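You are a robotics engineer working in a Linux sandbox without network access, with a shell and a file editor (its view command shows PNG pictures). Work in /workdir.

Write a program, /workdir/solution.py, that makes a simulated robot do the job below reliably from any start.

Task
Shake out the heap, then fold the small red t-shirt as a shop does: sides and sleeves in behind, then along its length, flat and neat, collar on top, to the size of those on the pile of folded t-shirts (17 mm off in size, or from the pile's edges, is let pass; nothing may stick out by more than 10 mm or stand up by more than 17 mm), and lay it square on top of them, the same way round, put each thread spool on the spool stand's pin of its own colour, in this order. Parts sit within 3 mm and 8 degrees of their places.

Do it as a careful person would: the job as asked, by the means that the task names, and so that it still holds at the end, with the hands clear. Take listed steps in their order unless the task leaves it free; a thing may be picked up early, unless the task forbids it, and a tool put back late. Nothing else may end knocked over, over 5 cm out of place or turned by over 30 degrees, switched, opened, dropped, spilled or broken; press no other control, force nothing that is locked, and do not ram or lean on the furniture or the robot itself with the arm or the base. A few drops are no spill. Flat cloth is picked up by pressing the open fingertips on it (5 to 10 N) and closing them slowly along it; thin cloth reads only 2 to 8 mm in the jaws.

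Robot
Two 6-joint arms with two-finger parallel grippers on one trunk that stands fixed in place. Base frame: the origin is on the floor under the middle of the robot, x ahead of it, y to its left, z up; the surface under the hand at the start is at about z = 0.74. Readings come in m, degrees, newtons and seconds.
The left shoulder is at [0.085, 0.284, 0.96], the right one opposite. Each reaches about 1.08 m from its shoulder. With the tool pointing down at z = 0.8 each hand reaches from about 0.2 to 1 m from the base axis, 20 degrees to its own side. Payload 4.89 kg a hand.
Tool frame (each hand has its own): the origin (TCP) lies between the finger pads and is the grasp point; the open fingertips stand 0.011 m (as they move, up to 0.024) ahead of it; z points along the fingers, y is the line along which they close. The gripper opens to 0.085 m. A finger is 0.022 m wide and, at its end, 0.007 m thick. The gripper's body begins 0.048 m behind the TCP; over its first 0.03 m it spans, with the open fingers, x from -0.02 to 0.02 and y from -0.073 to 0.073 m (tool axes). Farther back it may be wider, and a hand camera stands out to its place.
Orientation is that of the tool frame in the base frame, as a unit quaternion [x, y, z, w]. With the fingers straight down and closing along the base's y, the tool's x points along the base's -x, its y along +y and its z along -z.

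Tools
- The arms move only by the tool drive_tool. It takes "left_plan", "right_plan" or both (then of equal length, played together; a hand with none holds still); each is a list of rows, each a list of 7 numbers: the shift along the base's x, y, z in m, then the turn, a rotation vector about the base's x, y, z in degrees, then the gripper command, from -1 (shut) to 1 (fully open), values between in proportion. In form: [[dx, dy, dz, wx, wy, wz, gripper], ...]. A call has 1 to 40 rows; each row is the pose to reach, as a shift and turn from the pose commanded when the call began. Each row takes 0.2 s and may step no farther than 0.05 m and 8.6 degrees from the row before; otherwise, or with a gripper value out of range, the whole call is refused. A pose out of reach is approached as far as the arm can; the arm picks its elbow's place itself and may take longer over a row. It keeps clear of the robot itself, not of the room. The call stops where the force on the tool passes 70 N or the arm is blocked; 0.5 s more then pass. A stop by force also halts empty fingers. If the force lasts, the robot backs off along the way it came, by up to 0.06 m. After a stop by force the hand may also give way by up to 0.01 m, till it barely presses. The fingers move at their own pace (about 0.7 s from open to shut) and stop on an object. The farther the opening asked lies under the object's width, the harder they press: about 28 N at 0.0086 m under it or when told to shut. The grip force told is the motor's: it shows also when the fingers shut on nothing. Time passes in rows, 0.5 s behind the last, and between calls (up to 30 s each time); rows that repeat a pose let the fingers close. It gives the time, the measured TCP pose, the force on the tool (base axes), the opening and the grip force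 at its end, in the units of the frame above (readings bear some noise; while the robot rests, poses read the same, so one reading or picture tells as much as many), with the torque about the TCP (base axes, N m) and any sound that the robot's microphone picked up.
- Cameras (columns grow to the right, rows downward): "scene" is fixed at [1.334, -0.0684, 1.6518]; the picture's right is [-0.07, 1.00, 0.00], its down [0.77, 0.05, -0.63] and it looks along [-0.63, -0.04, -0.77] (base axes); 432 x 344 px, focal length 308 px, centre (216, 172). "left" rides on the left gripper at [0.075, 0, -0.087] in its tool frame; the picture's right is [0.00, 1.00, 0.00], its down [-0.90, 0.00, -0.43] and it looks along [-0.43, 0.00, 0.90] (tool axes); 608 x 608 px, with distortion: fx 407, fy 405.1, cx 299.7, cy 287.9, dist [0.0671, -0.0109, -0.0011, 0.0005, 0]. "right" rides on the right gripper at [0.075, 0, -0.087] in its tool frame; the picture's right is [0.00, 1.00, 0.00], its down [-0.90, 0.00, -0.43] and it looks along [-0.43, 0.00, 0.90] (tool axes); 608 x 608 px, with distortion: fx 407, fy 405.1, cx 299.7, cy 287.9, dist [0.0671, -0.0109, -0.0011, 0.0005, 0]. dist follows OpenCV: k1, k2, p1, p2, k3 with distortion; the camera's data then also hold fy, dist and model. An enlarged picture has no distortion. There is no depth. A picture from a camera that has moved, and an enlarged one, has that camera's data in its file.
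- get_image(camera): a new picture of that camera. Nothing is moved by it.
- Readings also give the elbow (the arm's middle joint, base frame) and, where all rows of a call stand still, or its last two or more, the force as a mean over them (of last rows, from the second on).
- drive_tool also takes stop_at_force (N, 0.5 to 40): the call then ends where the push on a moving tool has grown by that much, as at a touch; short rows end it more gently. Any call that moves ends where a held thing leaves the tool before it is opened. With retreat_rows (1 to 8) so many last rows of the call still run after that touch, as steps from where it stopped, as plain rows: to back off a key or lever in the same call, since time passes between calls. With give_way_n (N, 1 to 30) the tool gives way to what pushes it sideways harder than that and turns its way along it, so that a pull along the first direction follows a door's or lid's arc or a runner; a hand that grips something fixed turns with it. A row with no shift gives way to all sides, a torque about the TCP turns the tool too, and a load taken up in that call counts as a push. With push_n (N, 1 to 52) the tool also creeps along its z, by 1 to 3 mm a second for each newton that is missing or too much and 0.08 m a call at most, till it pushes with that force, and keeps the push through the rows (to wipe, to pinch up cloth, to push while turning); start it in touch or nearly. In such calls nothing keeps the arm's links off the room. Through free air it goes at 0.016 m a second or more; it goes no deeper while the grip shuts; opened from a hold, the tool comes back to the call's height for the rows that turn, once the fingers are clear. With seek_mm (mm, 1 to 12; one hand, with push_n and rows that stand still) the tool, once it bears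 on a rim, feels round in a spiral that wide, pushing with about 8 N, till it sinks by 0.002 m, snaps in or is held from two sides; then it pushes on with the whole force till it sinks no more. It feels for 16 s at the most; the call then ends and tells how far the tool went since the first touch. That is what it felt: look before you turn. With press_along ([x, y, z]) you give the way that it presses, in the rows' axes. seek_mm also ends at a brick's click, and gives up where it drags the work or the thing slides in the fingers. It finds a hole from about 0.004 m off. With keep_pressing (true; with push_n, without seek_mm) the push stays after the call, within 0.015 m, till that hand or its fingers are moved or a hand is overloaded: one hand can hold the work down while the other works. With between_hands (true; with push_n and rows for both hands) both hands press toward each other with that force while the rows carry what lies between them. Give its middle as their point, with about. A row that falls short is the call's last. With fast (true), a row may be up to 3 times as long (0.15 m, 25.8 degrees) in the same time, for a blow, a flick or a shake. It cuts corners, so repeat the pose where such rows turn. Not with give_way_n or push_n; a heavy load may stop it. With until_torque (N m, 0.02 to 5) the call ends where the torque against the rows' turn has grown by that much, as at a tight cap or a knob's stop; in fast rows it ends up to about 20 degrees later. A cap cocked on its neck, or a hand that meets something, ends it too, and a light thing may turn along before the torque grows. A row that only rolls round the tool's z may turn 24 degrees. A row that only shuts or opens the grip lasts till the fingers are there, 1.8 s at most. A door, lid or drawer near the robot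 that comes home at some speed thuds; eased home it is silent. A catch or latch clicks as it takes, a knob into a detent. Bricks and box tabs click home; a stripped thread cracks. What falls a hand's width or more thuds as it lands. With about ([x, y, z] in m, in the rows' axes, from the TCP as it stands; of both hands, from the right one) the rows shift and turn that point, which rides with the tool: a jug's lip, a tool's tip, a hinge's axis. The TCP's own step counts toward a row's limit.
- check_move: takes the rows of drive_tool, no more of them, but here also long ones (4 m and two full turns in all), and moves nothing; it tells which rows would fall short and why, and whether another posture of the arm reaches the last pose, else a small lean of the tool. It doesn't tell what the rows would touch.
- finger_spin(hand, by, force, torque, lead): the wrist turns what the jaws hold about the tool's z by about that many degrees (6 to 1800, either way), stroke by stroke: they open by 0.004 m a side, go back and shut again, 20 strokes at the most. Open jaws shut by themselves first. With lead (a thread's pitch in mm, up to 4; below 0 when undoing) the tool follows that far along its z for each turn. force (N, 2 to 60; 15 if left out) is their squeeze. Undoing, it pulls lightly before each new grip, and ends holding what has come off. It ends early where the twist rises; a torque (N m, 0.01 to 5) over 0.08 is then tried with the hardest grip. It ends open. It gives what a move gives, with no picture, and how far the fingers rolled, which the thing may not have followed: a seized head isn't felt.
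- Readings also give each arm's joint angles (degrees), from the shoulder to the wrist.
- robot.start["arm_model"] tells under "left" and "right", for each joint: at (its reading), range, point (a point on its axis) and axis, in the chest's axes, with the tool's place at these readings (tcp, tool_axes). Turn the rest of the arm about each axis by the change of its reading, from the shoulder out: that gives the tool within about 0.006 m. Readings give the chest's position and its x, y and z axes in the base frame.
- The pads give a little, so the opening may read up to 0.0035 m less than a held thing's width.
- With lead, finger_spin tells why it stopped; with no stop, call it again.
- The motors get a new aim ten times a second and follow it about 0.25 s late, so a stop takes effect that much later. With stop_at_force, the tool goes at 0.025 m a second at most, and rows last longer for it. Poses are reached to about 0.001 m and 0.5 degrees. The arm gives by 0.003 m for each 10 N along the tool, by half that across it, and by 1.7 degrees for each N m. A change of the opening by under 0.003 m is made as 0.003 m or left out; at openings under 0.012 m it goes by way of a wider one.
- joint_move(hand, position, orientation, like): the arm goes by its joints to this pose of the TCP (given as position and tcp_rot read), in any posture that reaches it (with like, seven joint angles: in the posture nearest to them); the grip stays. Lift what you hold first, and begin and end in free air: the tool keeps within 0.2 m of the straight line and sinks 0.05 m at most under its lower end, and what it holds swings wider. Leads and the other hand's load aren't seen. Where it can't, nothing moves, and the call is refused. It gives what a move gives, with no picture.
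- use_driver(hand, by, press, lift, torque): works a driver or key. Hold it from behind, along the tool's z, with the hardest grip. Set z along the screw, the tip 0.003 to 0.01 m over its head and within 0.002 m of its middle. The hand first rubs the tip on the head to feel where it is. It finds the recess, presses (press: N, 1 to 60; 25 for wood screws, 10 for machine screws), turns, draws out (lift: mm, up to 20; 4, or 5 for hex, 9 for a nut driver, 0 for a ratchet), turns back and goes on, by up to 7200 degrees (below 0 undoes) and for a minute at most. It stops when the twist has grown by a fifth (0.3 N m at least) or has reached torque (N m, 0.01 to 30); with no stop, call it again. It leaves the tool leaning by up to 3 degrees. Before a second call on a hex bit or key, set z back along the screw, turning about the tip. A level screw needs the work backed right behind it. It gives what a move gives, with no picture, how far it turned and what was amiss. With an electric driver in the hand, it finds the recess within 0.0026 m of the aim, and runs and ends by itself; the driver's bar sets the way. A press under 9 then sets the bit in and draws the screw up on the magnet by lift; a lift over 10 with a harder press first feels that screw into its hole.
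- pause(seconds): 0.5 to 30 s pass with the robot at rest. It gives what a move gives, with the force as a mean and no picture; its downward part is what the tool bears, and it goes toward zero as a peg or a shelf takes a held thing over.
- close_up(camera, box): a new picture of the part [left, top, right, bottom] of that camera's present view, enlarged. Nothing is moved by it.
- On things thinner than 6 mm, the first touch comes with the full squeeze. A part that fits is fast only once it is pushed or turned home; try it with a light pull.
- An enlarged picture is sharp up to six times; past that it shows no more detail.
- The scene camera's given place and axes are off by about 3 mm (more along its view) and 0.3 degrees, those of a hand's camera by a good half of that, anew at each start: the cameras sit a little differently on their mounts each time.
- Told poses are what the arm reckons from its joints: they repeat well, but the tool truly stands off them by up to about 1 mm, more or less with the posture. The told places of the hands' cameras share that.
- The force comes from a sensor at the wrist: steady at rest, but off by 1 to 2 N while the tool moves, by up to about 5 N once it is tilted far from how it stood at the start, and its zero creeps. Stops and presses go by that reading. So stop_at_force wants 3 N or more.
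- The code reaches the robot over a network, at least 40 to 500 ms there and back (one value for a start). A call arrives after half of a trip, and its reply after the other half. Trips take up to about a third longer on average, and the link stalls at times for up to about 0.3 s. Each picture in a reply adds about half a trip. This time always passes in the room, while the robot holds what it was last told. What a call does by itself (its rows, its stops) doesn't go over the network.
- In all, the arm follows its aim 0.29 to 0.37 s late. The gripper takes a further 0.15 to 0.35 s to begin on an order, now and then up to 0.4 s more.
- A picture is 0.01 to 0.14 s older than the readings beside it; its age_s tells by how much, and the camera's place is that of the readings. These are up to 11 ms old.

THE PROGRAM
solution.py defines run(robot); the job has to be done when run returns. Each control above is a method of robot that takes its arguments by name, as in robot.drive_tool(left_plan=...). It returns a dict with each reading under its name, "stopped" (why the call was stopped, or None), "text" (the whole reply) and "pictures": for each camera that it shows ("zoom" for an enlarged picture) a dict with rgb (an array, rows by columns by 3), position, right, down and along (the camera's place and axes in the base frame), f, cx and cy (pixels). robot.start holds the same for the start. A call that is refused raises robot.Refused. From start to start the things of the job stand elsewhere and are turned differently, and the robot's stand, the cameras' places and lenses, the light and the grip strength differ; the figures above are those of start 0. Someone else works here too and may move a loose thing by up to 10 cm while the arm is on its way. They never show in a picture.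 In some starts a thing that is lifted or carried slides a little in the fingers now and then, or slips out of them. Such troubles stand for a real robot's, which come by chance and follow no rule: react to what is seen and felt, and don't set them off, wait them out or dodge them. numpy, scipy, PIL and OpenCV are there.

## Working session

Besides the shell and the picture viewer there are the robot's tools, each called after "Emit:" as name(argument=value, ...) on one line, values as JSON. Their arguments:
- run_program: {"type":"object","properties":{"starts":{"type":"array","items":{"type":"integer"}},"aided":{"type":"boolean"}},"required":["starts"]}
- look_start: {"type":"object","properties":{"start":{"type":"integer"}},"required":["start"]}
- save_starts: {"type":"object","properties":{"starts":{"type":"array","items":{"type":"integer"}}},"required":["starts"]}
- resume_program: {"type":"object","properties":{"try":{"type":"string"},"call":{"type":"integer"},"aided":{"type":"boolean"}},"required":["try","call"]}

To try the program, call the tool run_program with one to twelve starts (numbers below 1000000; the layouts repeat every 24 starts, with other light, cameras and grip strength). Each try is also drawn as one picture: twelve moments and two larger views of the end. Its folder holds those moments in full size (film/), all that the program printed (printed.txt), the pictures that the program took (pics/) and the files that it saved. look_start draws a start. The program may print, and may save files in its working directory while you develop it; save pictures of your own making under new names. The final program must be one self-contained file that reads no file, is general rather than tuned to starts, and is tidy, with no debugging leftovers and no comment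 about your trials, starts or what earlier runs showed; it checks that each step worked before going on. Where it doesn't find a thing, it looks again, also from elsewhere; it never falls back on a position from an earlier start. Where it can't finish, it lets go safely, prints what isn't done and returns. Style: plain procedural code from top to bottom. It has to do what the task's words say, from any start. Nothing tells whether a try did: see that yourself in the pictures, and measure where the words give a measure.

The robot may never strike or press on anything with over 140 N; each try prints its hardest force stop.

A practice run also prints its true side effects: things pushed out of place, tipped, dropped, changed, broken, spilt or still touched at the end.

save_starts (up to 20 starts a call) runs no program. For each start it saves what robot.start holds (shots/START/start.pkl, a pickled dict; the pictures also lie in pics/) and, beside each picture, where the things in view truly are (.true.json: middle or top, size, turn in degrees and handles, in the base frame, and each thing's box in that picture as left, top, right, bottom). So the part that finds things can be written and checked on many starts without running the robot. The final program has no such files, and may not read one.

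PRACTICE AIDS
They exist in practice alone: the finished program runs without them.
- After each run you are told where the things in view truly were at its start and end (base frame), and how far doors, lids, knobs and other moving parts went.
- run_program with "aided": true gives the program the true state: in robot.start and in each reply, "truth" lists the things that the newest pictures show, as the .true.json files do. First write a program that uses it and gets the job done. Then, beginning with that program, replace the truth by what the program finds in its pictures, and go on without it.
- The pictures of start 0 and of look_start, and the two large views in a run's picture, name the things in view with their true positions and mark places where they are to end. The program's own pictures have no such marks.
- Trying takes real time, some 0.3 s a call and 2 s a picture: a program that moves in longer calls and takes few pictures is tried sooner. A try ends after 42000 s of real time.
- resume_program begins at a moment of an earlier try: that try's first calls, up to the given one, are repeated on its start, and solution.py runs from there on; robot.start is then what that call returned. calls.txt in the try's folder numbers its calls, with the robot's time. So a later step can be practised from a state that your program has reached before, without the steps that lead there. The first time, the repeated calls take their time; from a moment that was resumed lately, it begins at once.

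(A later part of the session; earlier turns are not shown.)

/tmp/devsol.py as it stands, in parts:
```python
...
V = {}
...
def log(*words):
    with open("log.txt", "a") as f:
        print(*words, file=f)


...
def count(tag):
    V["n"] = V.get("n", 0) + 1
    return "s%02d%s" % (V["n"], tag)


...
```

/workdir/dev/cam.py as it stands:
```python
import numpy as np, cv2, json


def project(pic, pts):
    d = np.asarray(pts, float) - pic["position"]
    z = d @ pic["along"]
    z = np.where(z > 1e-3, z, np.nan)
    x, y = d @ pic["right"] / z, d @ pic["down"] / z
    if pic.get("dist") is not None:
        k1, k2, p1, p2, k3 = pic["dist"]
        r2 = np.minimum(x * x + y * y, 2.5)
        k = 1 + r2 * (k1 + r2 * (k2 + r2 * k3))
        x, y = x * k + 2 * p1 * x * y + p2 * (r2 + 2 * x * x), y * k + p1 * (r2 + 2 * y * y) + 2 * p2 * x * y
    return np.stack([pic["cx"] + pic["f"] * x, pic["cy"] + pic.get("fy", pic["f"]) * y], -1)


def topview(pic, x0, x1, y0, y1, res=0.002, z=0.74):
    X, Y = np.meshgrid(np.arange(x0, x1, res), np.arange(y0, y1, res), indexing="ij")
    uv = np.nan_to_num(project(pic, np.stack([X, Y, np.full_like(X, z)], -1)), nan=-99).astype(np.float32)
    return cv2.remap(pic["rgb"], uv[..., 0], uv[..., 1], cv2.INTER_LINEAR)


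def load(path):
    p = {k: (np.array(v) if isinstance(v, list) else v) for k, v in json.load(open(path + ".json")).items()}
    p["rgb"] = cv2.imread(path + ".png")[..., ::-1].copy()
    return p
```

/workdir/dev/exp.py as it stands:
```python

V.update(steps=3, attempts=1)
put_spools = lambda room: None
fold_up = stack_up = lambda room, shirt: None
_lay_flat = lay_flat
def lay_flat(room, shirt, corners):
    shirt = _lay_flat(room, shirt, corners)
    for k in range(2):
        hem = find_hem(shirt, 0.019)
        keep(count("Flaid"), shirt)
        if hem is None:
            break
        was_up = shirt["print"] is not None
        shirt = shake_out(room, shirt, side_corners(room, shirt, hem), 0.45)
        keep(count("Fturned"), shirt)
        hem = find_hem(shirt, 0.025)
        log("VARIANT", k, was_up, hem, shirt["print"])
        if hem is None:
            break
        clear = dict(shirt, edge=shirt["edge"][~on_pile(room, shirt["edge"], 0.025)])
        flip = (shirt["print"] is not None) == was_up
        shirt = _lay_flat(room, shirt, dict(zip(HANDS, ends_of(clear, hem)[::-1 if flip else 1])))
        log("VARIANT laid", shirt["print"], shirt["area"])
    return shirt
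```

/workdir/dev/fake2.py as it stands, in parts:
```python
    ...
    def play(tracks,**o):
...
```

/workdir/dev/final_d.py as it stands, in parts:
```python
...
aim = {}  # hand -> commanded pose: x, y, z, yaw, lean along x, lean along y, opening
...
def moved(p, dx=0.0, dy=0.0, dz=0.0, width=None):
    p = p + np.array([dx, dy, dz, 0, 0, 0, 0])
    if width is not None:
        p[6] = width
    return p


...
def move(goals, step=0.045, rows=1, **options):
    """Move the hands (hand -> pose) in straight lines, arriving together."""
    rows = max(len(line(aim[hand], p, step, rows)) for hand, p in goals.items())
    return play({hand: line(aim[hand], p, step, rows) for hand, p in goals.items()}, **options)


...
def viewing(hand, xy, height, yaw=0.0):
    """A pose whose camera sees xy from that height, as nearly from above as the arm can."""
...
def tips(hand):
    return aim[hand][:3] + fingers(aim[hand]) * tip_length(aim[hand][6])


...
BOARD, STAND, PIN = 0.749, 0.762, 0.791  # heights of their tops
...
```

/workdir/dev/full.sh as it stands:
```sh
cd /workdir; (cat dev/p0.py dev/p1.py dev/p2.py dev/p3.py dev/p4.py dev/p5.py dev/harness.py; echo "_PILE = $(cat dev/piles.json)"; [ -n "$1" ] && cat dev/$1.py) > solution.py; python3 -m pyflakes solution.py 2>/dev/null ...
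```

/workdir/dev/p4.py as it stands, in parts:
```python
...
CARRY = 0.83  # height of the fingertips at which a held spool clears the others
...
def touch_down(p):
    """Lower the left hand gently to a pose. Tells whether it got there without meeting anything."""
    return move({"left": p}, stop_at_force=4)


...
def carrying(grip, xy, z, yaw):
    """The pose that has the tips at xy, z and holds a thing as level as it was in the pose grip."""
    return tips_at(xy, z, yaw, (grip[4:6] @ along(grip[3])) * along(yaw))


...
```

View /workdir/view/j.png

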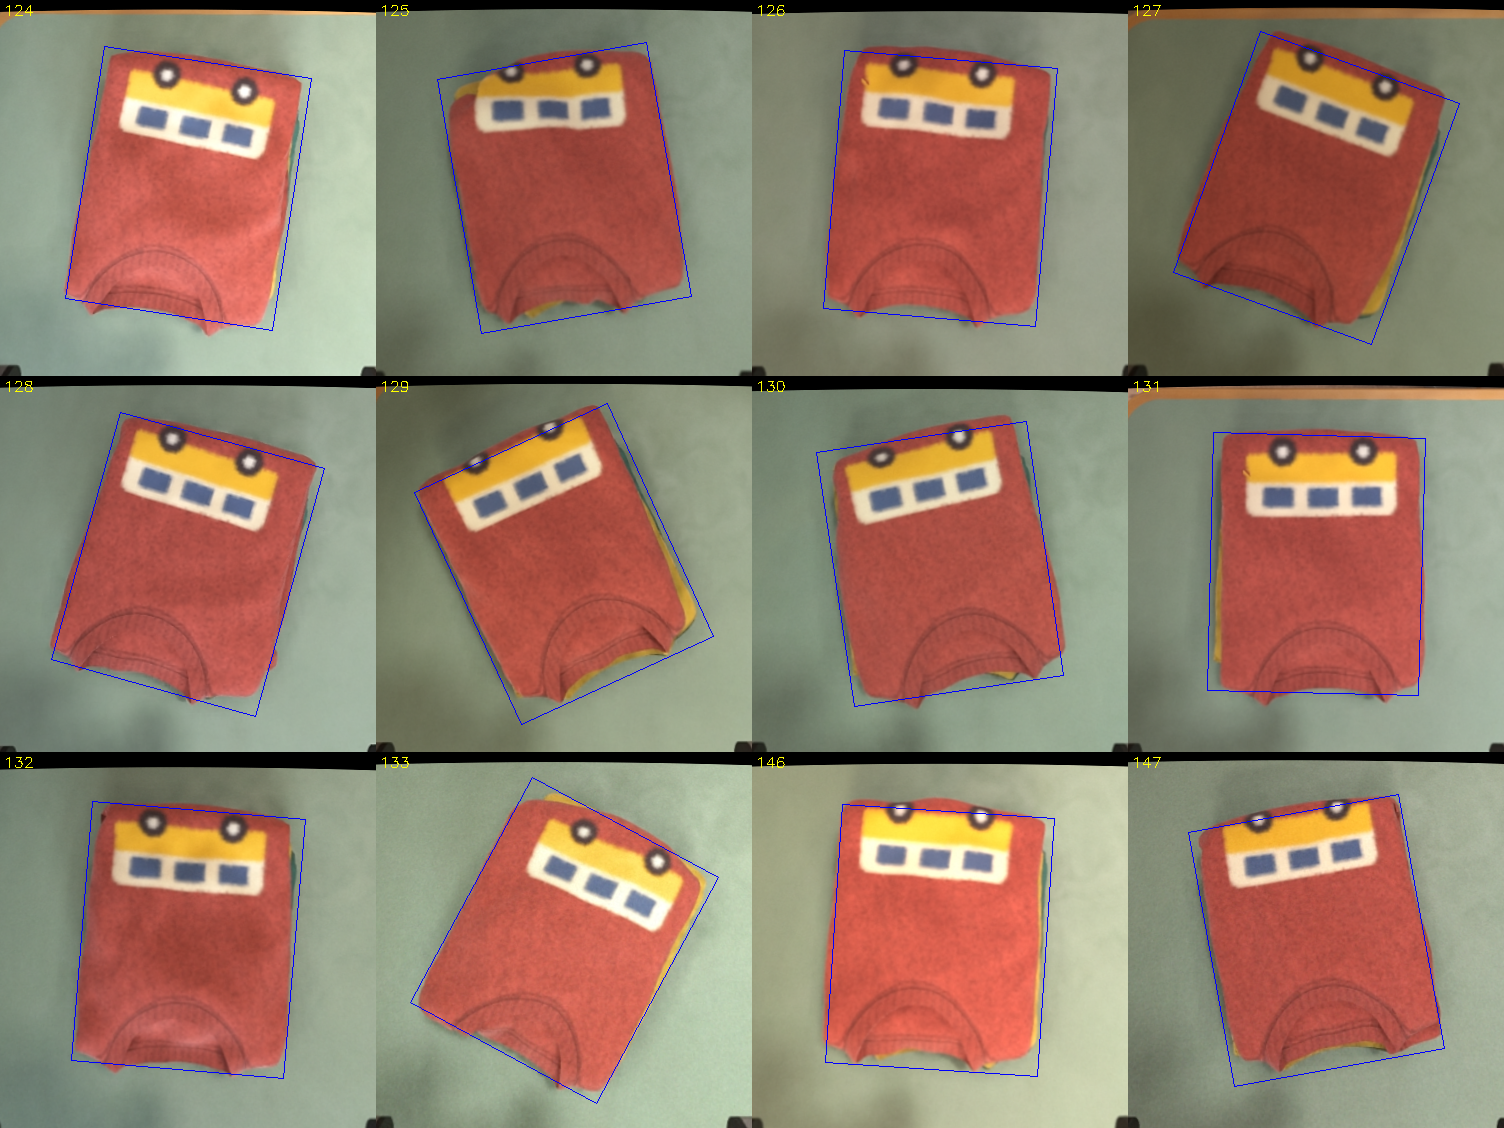

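```bash
cd /workdir && cat dev/p3.py dev/p4.py
```

```text
# ---------------------------------------------------------------- finding the spools and their pins

SPOOL_RADIUS, SPOOL_LENGTH, HOLE_RADIUS = 0.0125, 0.036, 0.0037
BOARD, STAND, PIN = 0.749, 0.762, 0.791  # heights of their tops
DISC_RADIUS = 0.019  # of the coloured disc round each pin
PINS = np.array([(-40, -54), (-40, 0), (-40, 54), (0, -27), (0, 27), (40, -54), (40, 54)]) / 1000
THREADS = {"red": (1.1, 0.15), "orange": (0.65, 0.85), "yellow": (0.22, 1.1), "green": (-0.45, 0.57),
           "blue": (-0.3, -0.4), "purple": (0.45, -0.55), "black": (0.08, 0.08)}  # redness and yellowness
WAYS = along(np.arange(0, 360, 5)).T


def sample(view, points):
    """The colours of a top view at these points."""
    cells = ((points - view["origin"]) / view["res"]).astype(np.float32)
    return cv2.remap(view["rgb"], cells[..., 1], cells[..., 0], cv2.INTER_LINEAR).astype(np.float32)


def tint_of(colours):
    r, g, b = np.median(colours.reshape(-1, 3), 0) + 6
    return np.log([r / g, g / b])


def unlikeness(tint, colour):
    """How far a tint is from a thread's colour, which glare may pale and shade may deepen."""
    grey = np.array(THREADS["black"])
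    full = np.array(THREADS[colour]) - grey
    share = np.clip((tint - grey) @ full / max(full @ full, 1e-6), 0.4, 1.6)
    return np.linalg.norm(tint - grey - share * full)


def edge_score(view, points, normals):
    """For each place, how well the edges round it match an outline of points with normals (1 at best)."""
    if "slope" not in view:
        image = np.log(cv2.GaussianBlur(view["rgb"].astype(np.float32), (0, 0), 0.8) + 12)
        gx, gy = (cv2.Sobel(image, cv2.CV_32F, *order) / 8 for order in ((0, 1), (1, 0)))
        view["slope"] = ((gx + 1j * gy) ** 2).sum(-1) / ((gx ** 2 + gy ** 2).sum(-1) + 0.0012) * view["seen"]
    size = int(np.abs(points).max() / view["res"]) + 3
    cells = np.stack(np.mgrid[-size:size + 1, -size:size + 1], -1)
    weights = np.exp(-((cells[:, :, None] - points / view["res"]) ** 2).sum(-1) / 1.3)
    kernel = weights @ (normals @ [1, 1j]) ** 2 / weights.sum()
    return sum(cv2.filter2D(part(view["slope"]).astype(np.float32), -1, part(kernel).astype(np.float32))
               for part in (np.real, np.imag))


def fit_rim(view, centre, radius):
    """The exact middle of a round edge near centre, and the share of the edge that agrees with it."""
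    for span in (0.004, 0.002):
        radii = radius + np.linspace(-span, span, 33)
        profile = cv2.GaussianBlur(sample(view, centre + WAYS[:, None] * radii[None, :, None]), (5, 1), 0)
        step = np.linalg.norm(profile[:, 4:] - profile[:, :-4], axis=-1)
        weight = np.maximum(step - 0.7 * step.max(1, keepdims=True), 0) + 1e-9
        found = (weight * radii[2:-2]).sum(1) / weight.sum(1)
        terms, good = np.c_[WAYS, np.ones(len(WAYS))], np.ones(len(WAYS), bool)
        for slack in (0.002, 0.001, 0.0006, 0.0005):
            fit = np.linalg.lstsq(terms[good], found[good], rcond=None)[0]
            good = np.abs(terms @ fit - found) < slack
        centre = centre + fit[:2]
    return centre, good.mean()


def see_pins(pic, centre, half):
    """The places of the stand's seven pins, or None."""
    view = top_view(pic, centre, half, STAND)
    score, best, pins = edge_score(view, DISC_RADIUS * WAYS, WAYS), 0.3, None
    for turn in range(0, 360, 2):
        pattern = PINS @ np.array([along(turn), along(turn + 90)])
        total = sum(np.roll(score, -np.round(pin / view["res"]).astype(int), (0, 1)) for pin in pattern) / len(PINS)
        if total.max() > best:
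            best, pins = total.max(), pattern + view["xy"].reshape(-1, 2)[total.argmax()]
    V["stand"] = round(float(best), 2)
    if pins is None:
        return None
    view = top_view(pic, pins.mean(0), 0.11, STAND, 0.0005)
    fits = [fit_rim(view, pin, DISC_RADIUS) for pin in pins]
    V["q"] = [round(f[1], 2) for f in fits]
    return np.array([place if share > 0.6 else pin for pin, (place, share) in zip(pins, fits)])


def see_upright(pic, centre, half):
    """The places of the standing spools, known by their round ends with a hole in the middle."""
    view = top_view(pic, centre, half, BOARD + SPOOL_LENGTH)
    score = edge_score(view, SPOOL_RADIUS * WAYS, WAYS) + edge_score(view, HOLE_RADIUS * WAYS, WAYS)
    V["up"] = np.round(np.sort(score[(score > 1.0) & (score == cv2.dilate(score, disc(10)))])[::-1], 2)
    return list(view["xy"][(score > 1.33) & (score == cv2.dilate(score, disc(10)))])


def see_patches(pic, centre, half, pins):
    """The places of patches as large as a spool that are neither table, board nor stand."""
    view = top_view(pic, centre, half, TABLE + SPOOL_RADIUS)
    ground = largest(table_mask(view), view)
    if not ground.any():
        return []
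    free = np.zeros(ground.shape, np.uint8)
    cv2.fillConvexPoly(free, cv2.convexHull(cv2.findNonZero(ground.astype(np.uint8))), 1)
    middle, size, turn = cv2.minAreaRect(((pins - view["origin"]) / view["res"])[:, ::-1].astype(np.float32))
    cv2.fillConvexPoly(free, cv2.boxPoints((middle, np.add(size, 0.054 / view["res"]), turn)).astype(np.int32), 0)
    red, yellow, bright = tints(view["rgb"])
    red, yellow = red - np.median(red[ground]), yellow - np.median(yellow[ground])
    other = (np.hypot(red - np.clip(red, 0, 0.2), yellow) > 0.3) | (bright < 0.4 * np.median(bright[ground]))
    count, labels = cv2.connectedComponents(cv2.morphologyEx(free * (other & view["seen"]), cv2.MORPH_OPEN, disc(6)))
    return [view["xy"][labels == k].mean(0) for k in range(1, count) if 0.00025 < area(labels == k, view) < 0.003]


def see_lying(pic, centre, half, foot):
    """Middle and bearing of the axis of a spool that lies near centre, seen from straight above, or None."""
    view = top_view(pic, centre, half, foot + SPOOL_RADIUS)
    marks = [(a, b, 0, 1) for a in np.linspace(-0.017, 0.017, 24) for b in (-SPOOL_RADIUS, SPOOL_RADIUS)]
    marks += [(a, b, 1, 0) for a in (-0.0183, -0.015, 0.015, 0.0183) for b in np.linspace(-0.01, 0.01, 12)]
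    marks, best, found = np.array(marks), 0.5, None
    for turn in range(0, 180, 3):
        axes = np.array([along(turn), along(turn + 90)])
        score = edge_score(view, marks[:, :2] @ axes, marks[:, 2:] @ axes)
        if score.max() > best:
            best, found = score.max(), (view["xy"].reshape(-1, 2)[score.argmax()], turn)
    V["lying"] = round(float(best), 2)
    return found


def held_tint():
    """The tint of the thread between the left hand's fingers."""
    pic, ahead = picture("left"), along(aim["left"][3])
    points = [(*(b * left_of(ahead) - 0.0115 * ahead), z)
              for b in np.linspace(-0.004, 0.004, 7) for z in np.linspace(-0.006, 0.006, 7)]
    pixels = project(pic, tips("left") + points).astype(int)
    return tint_of(pic["rgb"][pixels[:, 1], pixels[:, 0]])


# ---------------------------------------------------------------- putting the spools on their pins

CARRY = 0.83  # height of the fingertips at which a held spool clears the others
LOOKS = [(0, 0), (0, -0.2), (0.2, 0), (0, 0.15), (-0.08, 0), (0.25, -0.25), (0, -0.4)]  # from the spools' corner


def touch_down(p):
    """Lower the left hand gently to a pose. Tells whether it got there without meeting anything."""
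    return move({"left": p}, stop_at_force=4)


def holds(size=2 * SPOOL_RADIUS):
    return size - 0.005 < reading["left_width"] < size + 0.003


def release(opening):
    p = moved(aim["left"], width=opening)
    play({"left": [p] + line(p, moved(p, dz=0.07), 0.025)})


def take(p, opening, size=2 * SPOOL_RADIUS):
    """Shut the fingers on a spool at a pose. Where that fails they open and rise again."""
    down = moved(p, width=opening)
    play({"left": route("left", [moved(down, dz=0.075), moved(down, dz=0.035)])})
    if touch_down(down):
        play({"left": [moved(p, width=0.0)]})
        if holds(size):
            return True
    release(opening)
    return False


def clearest(place, grips, opening, things):
    """Of the grips (yaw, height of the tips) the first whose fingers keep clear of things (place, radius)."""
    def clearance(p):
        corners = [place + side * (opening / 2 + 0.005) * along(p[3] + 90) + edge * along(p[3])
                   for side in (-1, 1) for edge in (-0.007, 0.007)]
        return min([0.012] + [np.linalg.norm(corner - at) - radius for corner in corners for at, radius in things])

    poses = [tips_at(place, z, yaw, -lean * along(yaw)) for lean in sorted(range(-30, 41, 5), key=abs) for yaw, z in grips]
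    return max((p for p in poses if reachable("left", p)), key=clearance, default=None)


def carrying(grip, xy, z, yaw):
    """The pose that has the tips at xy, z and holds a thing as level as it was in the pose grip."""
    return tips_at(xy, z, yaw, (grip[4:6] @ along(grip[3])) * along(yaw))


def on_stand(stand, place):
    return cv2.pointPolygonTest(cv2.convexHull(stand["pins"].astype(np.float32)), tuple(map(float, place)), True) > -0.025


def find_stand(room):
    """The stand's pins and their colours. The left camera is calibrated on it."""
    for offset in LOOKS:
        centre = room["spools"] + offset
        pics = [look("left", centre, 0.44)]
        pins = see_pins(pics[0], centre, 0.28)
        if pins is None:
            continue
        middle = lambda places: None if places is None else places.mean(0)
        pics += calibrate("left", pins.mean(0), 0.22, lambda pic: middle(see_pins(pic, pins.mean(0), 0.2)))
        seen = []
        for pic in pics:
            places = see_pins(pic, pins.mean(0), 0.2)
            if places is not None:
                view = top_view(pic, places.mean(0), 0.11, STAND)
                seen.append([tint_of(sample(view, (place + 0.014 * WAYS)[None])) for place in places])
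        deepest = [max(looks, key=lambda tint: np.linalg.norm(tint - THREADS["black"])) for looks in zip(*seen)]
        order = linear_sum_assignment([[unlikeness(tint, colour) for colour in THREADS] for tint in deepest])[1]
        log("discs", [(list(THREADS)[k], np.round(t, 2).tolist()) for k, t in zip(order, deepest)], camera_shift)
        return {"pins": pins, "colours": [list(THREADS)[k] for k in order], "filled": set(), "missed": set()}
    raise Stuck("the spool stand is not to be seen")


def look_over_spools(stand, centre):
    """Bring the stand's record up to date, and list the loose spools that stand and those that may lie."""
    pic = look("left", centre, 0.44)
    pins = see_pins(pic, centre, 0.28)
    upright = see_upright(pic, centre, 0.34)
    log("overview", V["stand"], V["up"])
    if pins is not None:
        stand["pins"] = pins
    patches = [place for place in see_patches(pic, centre, 0.34, stand["pins"])
               if all(np.linalg.norm(place - other) > 0.025 for other in upright)]
    eye = pic["position"]
    for k in list(stand["filled"]):
        top = eye[:2] + (stand["pins"][k] - eye[:2]) * (1 + (STAND - BOARD) / (eye[2] - STAND - SPOOL_LENGTH))
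        others = [place for place in upright if np.linalg.norm(place - top) > 0.006]
        if pins is not None and len(others) == len(upright):
            stand["filled"].remove(k)
        upright = others
    return upright, patches


def fetch_lying(stand, place, axis, others, spot, across, by_sides):
    """Lay a lying spool at the spot, with its axis across. Tells whether it was brought there."""
    foot = STAND if on_stand(stand, place) else TABLE
    things = [(other, 0.017) for other in others]
    for k, pin in enumerate(stand["pins"]):
        things.append((pin, 0.028 if foot == TABLE else SPOOL_RADIUS if k in stand["filled"] else HOLE_RADIUS))
    grips = [(wrap(axis + 90, 180), foot + 0.01), (wrap(axis, 180), foot + 0.006)]
    grip = clearest(place, grips[by_sides:], 0.05, things)
    if grip is None:
        return False
    by_ends = grip[3] == grips[0][0]
    size = SPOOL_LENGTH if by_ends else 2 * SPOOL_RADIUS
    if not take(grip, size + 0.013, size):
        return False
    down = carrying(grip, spot, TABLE + 0.001, across - 90 * by_ends)
    brought = play({"left": route("left", [moved(grip, dz=0.065), moved(down, dz=0.08), moved(down, dz=0.03)], 0.03)})
    if brought:
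        touch_down(down)
    release(size + 0.013)
    return brought


def stand_up(room, stand, place, axis, others, by_sides):
    """Bring a lying spool to the free lane and tip it upright there. Tells where it stands, or None."""
    spot = np.array([max(room["near"] + 0.15, 0.52), room["left"] - 0.15])
    across = bearing(spot - base["left"][:2]) + 90
    if not fetch_lying(stand, place, axis, others, spot, across, by_sides):
        return None
    found = see_lying(look("left", spot, 0.24, aim["left"][3]), spot, 0.05, TABLE)
    log("lying again", V["lying"], found, spot, across)
    if found is None or abs(wrap(found[1] - across, 180)) > 25:
        return None
    place, yaw = found[0], across + wrap(found[1] - across, 180)
    ahead = along(yaw)
    grip, down = tips_at(place - 0.006 * ahead, TABLE + 0.0025, yaw, -50 * ahead), tips_at(place, TABLE + 0.001, yaw, 40 * ahead)
    if not take(grip, 0.05):
        return None
    if play({"left": route("left", [moved(grip, dz=0.04), moved(down, dz=0.045), moved(down, dz=0.018)], 0.02)}):
        touch_down(down)
    release(0.05)
    return place


def thread_on(stand, k, grip):
    """Lower the held spool over a pin; one that was missed before is felt for. Tells whether it went on."""
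    for _ in range(3):
        above = moved(viewing("left", stand["pins"][k], 0.22), width=0.0)
        pins = see_pins(picture("left"), stand["pins"][k], 0.2) if move({"left": above}, 0.03) and holds() else None
        if pins is None:
            return False
        shift, stand["pins"] = np.linalg.norm(pins[k] - stand["pins"][k]), pins
        if shift < 0.015:
            break
    at = lambda z: carrying(grip, stand["pins"][k], z, 0.0)
    if not play({"left": route("left", [at(CARRY), at(PIN + 0.03)], 0.03)}):
        return False
    touch_down(at(STAND + 0.01))
    log("inserted to", round(tips("left")[2], 4))
    if tips("left")[2] > PIN + 0.004 and holds() and k in stand["missed"]:
        play({"left": [aim["left"]] * 2}, push_n=5, seek_mm=4)
        log("sought to", np.round(tips("left") - [*pins[k], 0], 4))
    if tips("left")[2] > PIN + 0.004:
        stand["missed"].add(k)
        return False
    return True


def put_spool(stand, place, others):
    """Take a standing spool and put it on the pin of its colour."""
    pic = look("left", place, 0.22)
    near = sorted(see_upright(pic, place, 0.06), key=lambda seen: np.linalg.norm(seen - place))
    if not near:
        return
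    place = fit_rim(top_view(pic, near[0], 0.03, BOARD + SPOOL_LENGTH, 0.0005), near[0], SPOOL_RADIUS)[0]
    things = [(other, SPOOL_RADIUS) for other in [*stand["pins"], *others] if np.linalg.norm(other - place) > 0.012]
    z = (STAND if on_stand(stand, place) else BOARD) + 0.015
    grip = clearest(place, [(yaw, z) for yaw in sorted(range(-90, 91, 15), key=abs)], 0.04, things)
    if grip is None or not take(grip, 0.04):
        return
    if move({"left": carrying(grip, place, CARRY, grip[3])}, 0.025):
        tint = held_tint()
        k = min(set(range(len(PINS))) - stand["filled"], key=lambda k: unlikeness(tint, stand["colours"][k]))
        log("colour", stand["colours"][k], np.round(tint, 2), sorted((round(unlikeness(tint, c), 2), c) for c in THREADS)[:2], "grip", np.round(grip[3:6]))
        if thread_on(stand, k, grip):
            stand["filled"].add(k)
            release(0.036)
            return
    if holds():  # set it back, to take it afresh
        back = [carrying(grip, tips("left")[:2], CARRY, aim["left"][3]), carrying(grip, place, CARRY, grip[3]),
                moved(grip, dz=0.02)]
        if play({"left": route("left", back, 0.03)}):
            touch_down(moved(grip, dz=-0.012))
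    release(0.04)


def put_spools(room):
    room["spools"] = np.array([room["near"] + 0.16, room["left"] + 0.09])
    stand, misses, blanks = find_stand(room), 0, []
    for attempt in range(36):
        upright, patches = look_over_spools(stand, room["spools"] + LOOKS[misses % len(LOOKS)])
        patches = [place for place in patches if all(np.linalg.norm(place - blank) > 0.015 for blank in blanks)]
        log("filled", stand["filled"], "upright", np.round(upright, 3).tolist(), "patches", np.round(patches, 3).tolist())
        if len(stand["filled"]) == len(PINS):
            return
        if upright:
            place = min(upright, key=lambda place: np.linalg.norm(place - stand["pins"].mean(0)))
            put_spool(stand, place, upright + patches)
            continue
        if patches:
            blanks.append(patches.pop(attempt % len(patches)))
            found = see_lying(look("left", blanks[-1], 0.24), blanks[-1], 0.05, TABLE)
        else:  # a spool that has slipped may lie between the pins
            misses += 1
            middle = stand["pins"].mean(0)
            found = see_lying(look("left", middle, 0.3), middle, 0.11, STAND) if misses % len(LOOKS) == 1 else None
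        log("lying", V["lying"], found)
        if found:
            misses, blanks = 0, [blank for blank in blanks if np.linalg.norm(blank - found[0]) > 0.04]
            place = stand_up(room, stand, *found, patches, attempt % 3 == 2)
            if place is not None:
                put_spool(stand, place, patches)
    missing = [colour for k, colour in enumerate(stand["colours"]) if k not in stand["filled"]]
    raise Stuck("these spools are not on their pins: " + ", ".join(missing))
```

```bash
cd /workdir && ls runs/034_start133/pics | grep png | tr '\n' ' '; sed -n 105,330p runs/034_start133/calls.txt | cut -c1-150 | awk 'NR<=60'
```

```text
000_left.png 000_right.png 000_scene.png 001_scene.png 004_right.png 007_right.png 010_right.png 012_right.png 015_right.png 024_right.png 038_right.png 051_right.png 061_right.png 078_right.png 086_right.png 102_right.png 111_right.png 113_right.png 116_right.png 125_right.png 133_right.png 137_right.png 142_right.png 145_left.png 147_left.png 150_left.png 152_left.png 154_left.png 161_left.png 163_left.png 168_left.png 170_left.png 176_left.png 178_left.png 183_left.png 185_left.png 191_left.png 193_left.png 198_left.png 200_left.png 206_left.png 208_left.png 213_left.png 217_left.png 220_left.png 227_left.png 229_left.png 235_left.png 237_left.png 242_left.png 244_left.png 249_left.png 251_left.png 257_left.png 259_left.png 268_left.png 276_left.png 281_left.png 284_left.png 289_left.png 291_left.png 296_left.png 298_left.png 304_left.png 306_left.png 311_left.png 313_left.png 318_left.png 321_left.png 326_left.png 328_left.png 333_left.png 335_left.png 341_left.png 343_left.png 348_left.png 350_left.png 355_left.png 357_left.png 363_left.png 365_left.png 370_left.png 372_left.png 377_left.png 379_left.png 385_left.png 387_left.png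 392_left.png 394_left.png 399_left.png 401_left.png 406_left.png 409_left.png 414_left.png 416_left.png 421_left.png 423_left.png 428_left.png 430_left.png 436_left.png 438_left.png 443_left.png 445_left.png 450_left.png 452_left.png 457_left.png 459_left.png 465_left.png 467_left.png 472_left.png 474_left.png 479_left.png 481_left.png 105 292.3 s drive_tool
106 294.4 s drive_tool
107 294.6 s get_image
108 298.4 s drive_tool
109 301.8 s drive_tool
110 304.6 s drive_tool
111 304.7 s get_image
112 307.2 s drive_tool
113 309.1 s drive_tool
114 309.2 s get_image
115 313.2 s drive_tool
116 313.3 s get_image
117 319.3 s drive_tool
118 319.4 s get_image
119 323.9 s drive_tool
120 324.1 s get_image
121 326.7 s drive_tool
122 326.9 s get_image
123 329.0 s drive_tool
124 331.1 s drive_tool
125 332.6 s drive_tool
126 334.8 s drive_tool
127 336.8 s drive_tool
128 336.9 s get_image
129 339.5 s drive_tool
130 339.6 s get_image
131 341.9 s drive_tool
132 344.1 s drive_tool
133 345.4 s drive_tool
134 346.8 s drive_tool
135 346.9 s get_image
136 349.5 s drive_tool
137 349.6 s get_image
138 351.3 s drive_tool
139 354.1 s drive_tool
140 356.1 s drive_tool
141 358.0 s drive_tool
142 358.1 s get_image
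143 360.6 s drive_tool
144 360.7 s get_image
145 363.3 s drive_tool
146 365.5 s drive_tool
147 367.1 s drive_tool
148 368.4 s drive_tool
149 368.8 s get_image
150 371.6 s drive_tool
151 371.7 s get_image
152 373.3 s drive_tool
153 376.1 s drive_tool
154 378.0 s drive_tool
155 380.0 s drive_tool
156 380.1 s get_image
157 382.8 s drive_tool
158 382.9 s get_image
159 384.5 s drive_tool
160 386.6 s drive_tool
161 388.2 s drive_tool
162 389.6 s drive_tool
163 389.7 s get_image
164 392.1 s drive_tool
```

```bash
cd /workdir && python3 - <<'E'
import cv2,glob,numpy as np
fs=sorted(glob.glob('runs/034_start133/pics/*_left.png'))
print(len(fs))
ims=[]
for f in fs[1:41]:
    im=cv2.resize(cv2.imread(f)[:440,84:524],(200,200),interpolation=cv2.INTER_AREA); cv2.putText(im,f[-12:-9],(3,15),0,0.5,(0,255,255),1); ims.append(im)
cv2.imwrite('view/s133.png',np.vstack([np.hstack(ims[i:i+8]) for i in range(0,40,8)]))
E
```

```text
91
```

View /workdir/view/s133.png

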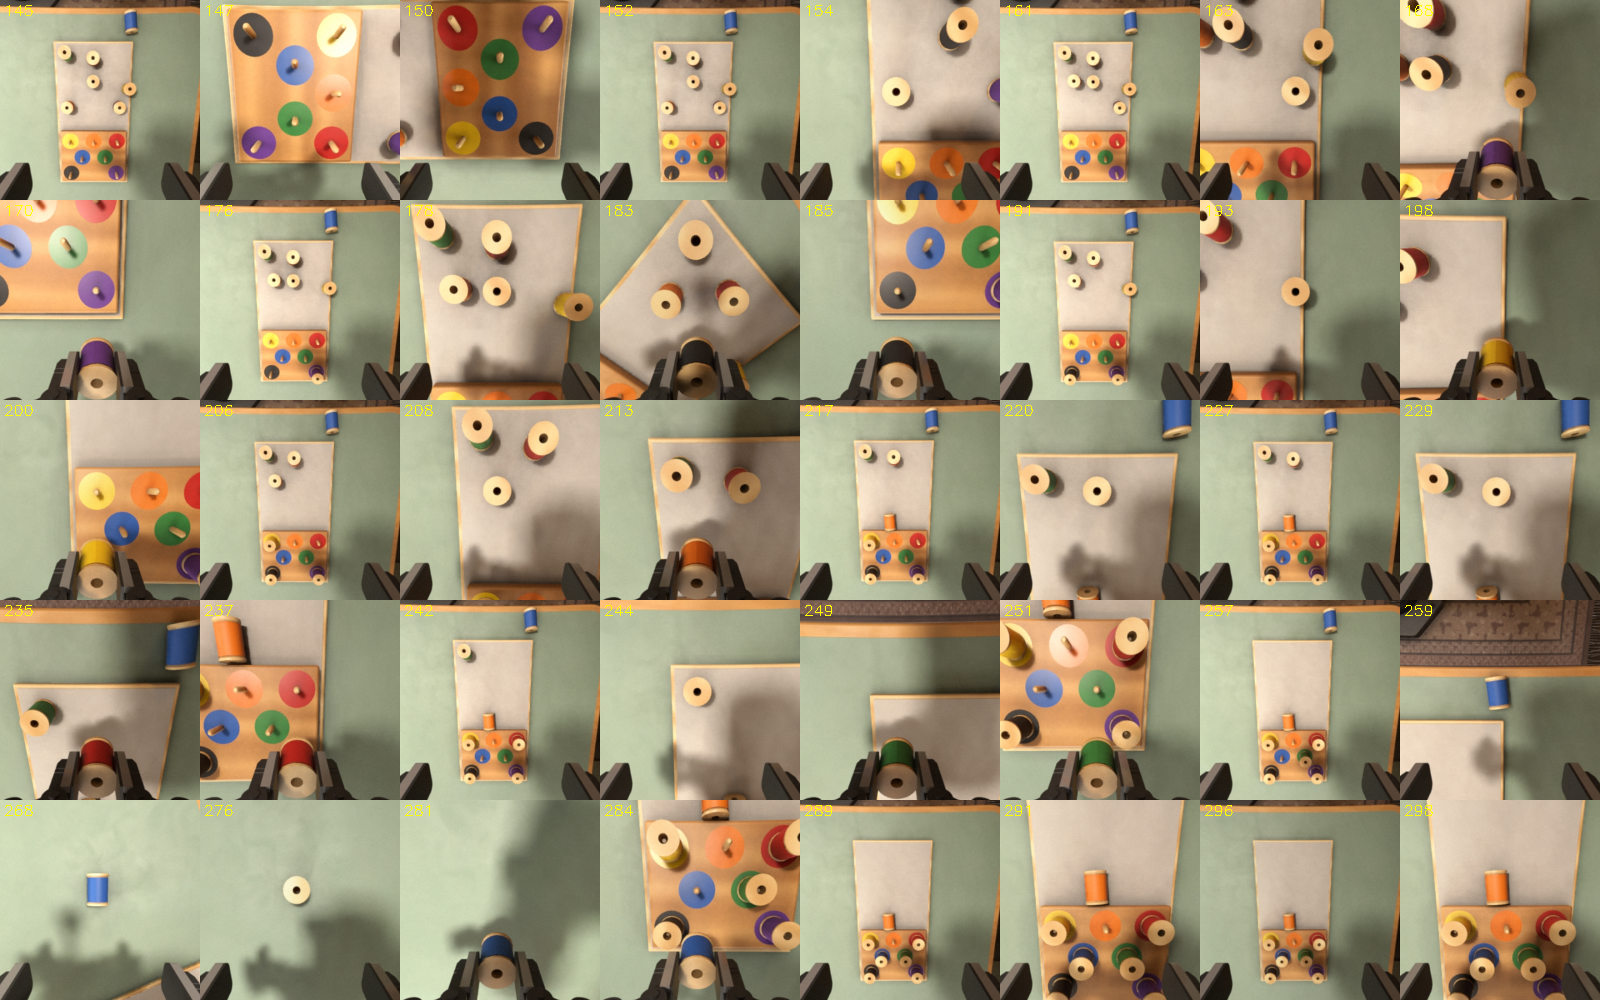

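```bash
cd /workdir && cat dev/rs.py | head -30; sed -n 80,140p dev/harness.py; cat dev/quick.py; sed -n 236,275p runs/034_start133/calls.txt | tr '\n' ';'; grep -n "^13\|: 13\|start13" dev/rooms.txt | head -3; head -c 600 dev/rooms.txt
```

```text
# rs.py BODY "variant" run_start:call ...   -> solution.py for resume
import sys,re,subprocess
body,variant,moments=sys.argv[1],sys.argv[2],sys.argv[3:]
rooms=[]
for m in moments:
    d,call=m.split(':')
    txt=open(f'runs/{d}/log.txt').read()
    room=re.search(r'^room (\{.*?\}\})$',txt,re.S|re.M).group(1)
    t=float(open(f'runs/{d}/calls.txt').read().split('\n')[int(call)-1].split()[1])
    rooms.append(f'({t}, "{m}", {room})')
src=''.join(open(f'dev/{n}.py').read() for n in ('p0','p1','p2','p3','p4','p5','harness'))
src+=f'\nfrom numpy import array\n_ROOMS = [{",".join(rooms)}]\nVARIANT = dict({variant})\n'
src+='''
def run(r):
    r.start.setdefault("chest position", [0, 0, 0.96])
    r.start["pictures"] = r.get_image(camera="scene")["pictures"]
    setup(r)
    t, name, room = min(_ROOMS, key=lambda x: abs(x[0] - r.start["time_s"]))
    V.update(VARIANT)
    V.update(VARIANT.get("by", {}).get(name, {}))
    log("VARIANT", name, V)
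    try:
        body(room)
    except Stuck as why:
        log("SPOILED", why)
'''
src+=open(f'dev/{body}.py').read()
open('solution.py','w').write(src)
import ast; ast.parse(src)


def keep(tag, view, marks=()):
    im = view["rgb"].copy()
    im[~view["seen"]] //= 2
    for m in marks:
        q = (np.asarray(m[:2]) - view["origin"]) / view["res"]
        cv2.circle(im, (int(q[1]), int(q[0])), 4, (0, 0, 255), 1)
    cv2.imwrite("k_%s.png" % tag, im[..., ::-1])


def setup(r):
    global robot
    robot = Spy(r)
    note(r.start)
    for hand in HANDS:
        aim[hand] = measured(hand)
        if aim[hand][6] < 0.013:
            aim[hand][6] = 0.0
        base[hand] = np.array(r.start["chest position"]) + np.array([0.06, 0.42 * SIDE[hand], 0])


def report(room, shirt, stack):
    pile = room["stack"]
    d = stack["centre"] - pile["centre"]
    log("RESULT off", np.round([d @ pile["u"] * 1000, d @ pile["v"] * 1000, wrap(bearing(stack["u"]) - bearing(pile["u"]))], 1), "size", np.round([stack["length"] * 1000, stack["width"] * 1000]),
        "over", [round(((stack["edge"] @ w).max() - r) * 1000) for w, r in edges_of(pile)], "creases", round(stack["creases"] * 1e6), "print", round(stack["print"], 4))
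    if robot.truth:
        t = true_shirt()
        f = lambda p: (int(round((np.array(p[:2]) - pile["centre"]) @ pile["u"] * 1000)), int(round((np.array(p[:2]) - pile["centre"]) @ pile["v"] * 1000)))
        log("TRUE top", round((t["top_z"] - PILE) * 1000), "neck", f(t["neck"]), "corners", sorted(f(c) for c in t["corners"]), "hem", [f(c) for c in t["own_corners"][:2]])
    v = top_view(shirt["pic"], pile["centre"], 0.17, PILE + 0.014, 0.0008)
    R = pile["centre"] + np.array([[a * pile["length"] / 2, b * pile["width"] / 2] for a, b in ((1, 1), (1, -1), (-1, -1), (-1, 1))]) @ np.array([pile["u"], pile["v"]])
    v["rgb"] = v["rgb"].copy()
    cv2.polylines(v["rgb"], [((R - v["origin"]) / v["res"])[:, ::-1].astype(np.int32)], True, (0, 0, 255))
    keep(count("stack"), v)
    keep("Zlast", v)

V.update(steps=9, attempts=1)
put_spools = lambda room: None
236 510.7 s get_image;237 512.2 s drive_tool;238 514.3 s drive_tool;239 515.9 s drive_tool;240 517.2 s drive_tool;241 517.4 s get_image;242 520.6 s drive_tool;243 520.7 s get_image;244 523.2 s drive_tool;245 525.6 s drive_tool;246 527.6 s drive_tool;247 529.5 s drive_tool;248 529.7 s get_image;249 532.2 s drive_tool;250 532.4 s get_image;251 534.5 s drive_tool;252 536.9 s drive_tool;253 538.5 s drive_tool;254 540.4 s drive_tool;255 540.5 s get_image;256 543.1 s drive_tool;257 543.2 s get_image;258 546.1 s drive_tool;259 548.5 s drive_tool;260 550.1 s drive_tool;261 552.0 s drive_tool;262 552.1 s get_image;263 554.7 s drive_tool;264 554.8 s get_image;265 557.6 s drive_tool;266 560.0 s drive_tool;267 561.6 s drive_tool;268 563.8 s drive_tool;269 563.9 s get_image;270 566.5 s drive_tool;271 566.7 s get_image;272 569.7 s drive_tool;273 572.1 s drive_tool;274 573.7 s drive_tool;275 575.6 s drive_tool;from numpy import array
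_ROOMS = {1: {'low': array([ 0.38 , -0.748]), 'high': array([1.056, 0.428]), 'heap': array([ 0.90221975, -0.48988563]), 'pile': array([ 0.53579859, -0.53577688]), 'rest': array([0.45      , 0.25332623, 1.05      , 0.        , 0.        ,
       0.        , 0.085     ]), 'near': np.float64(0.378), 'right': np.float64(-0.43067376574251764), 'left': np.float64(0.055326234257482405), 'collar': array([ 0.403     , -0.19467377]), 'stack': {'centre': array([ 0.53579859, -0.53577688]), 'u': array([ 0.97898013, -0.20395566]), 'v': array([0.20395566, 0.97898013]), 'length': np.fl
```

```bash
cd /workdir && cp dev/p4.py dev/old11_p4.py && python3 - <<'E'
s=open('dev/p4.py').read()
def rep(a,b):
    global s
    assert s.count(a)==1,a
    s=s.replace(a,b)
rep('''    if touch_down(down):
        play({"left": [moved(p, width=0.0)]})
''','''    free = touch_down(down)
    log("TAKE", free, round(tips("left")[2], 4), size, np.round(p[3:6]))
    if not free and tips("left")[2] < BOARD + 0.002:  # the tips have only met the board
        free = move({"left": moved(aim["left"], dz=0.002)})
    if free:
        play({"left": [moved(aim["left"], width=0.0)]})
''')
open('dev/p4.py','w').write(s)
open('dev/exp.py','w').write('''
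do_shirt = lambda room: None
_thread_on = thread_on
_rng = np.random.default_rng()
def thread_on(stand, k, grip):
    dropped = V.setdefault("dropped", set())
    if k in dropped or _rng.random() < 0.35:
        dropped.add(k)
        return _thread_on(stand, k, grip)
    dropped.add(k)
    above = moved(viewing("left", stand["pins"][k], 0.22), width=0.0)
    over = carrying(grip, stand["pins"][k], CARRY, 0.0)
    t = _rng.uniform(0.3, 1.4)
    move({"left": aim["left"] + t * (above - aim["left"]) if t < 1 else above + (t - 1) / 0.4 * (over - above)}, 0.03)
    log("DROP", stand["colours"][k], round(t, 2), np.round(tips("left"), 3))
    play({"left": [moved(aim["left"], width=0.035)]})
    play({"left": [moved(aim["left"], width=0.0)]})
    return False
''')
E
sh dev/full.sh && python3 dev/fake2.py 9 | tail -3; sh dev/full.sh exp
```

```text
Done.
9 ok 399.4 ["SPOILED the shirt lies off the pile's ed"]
```

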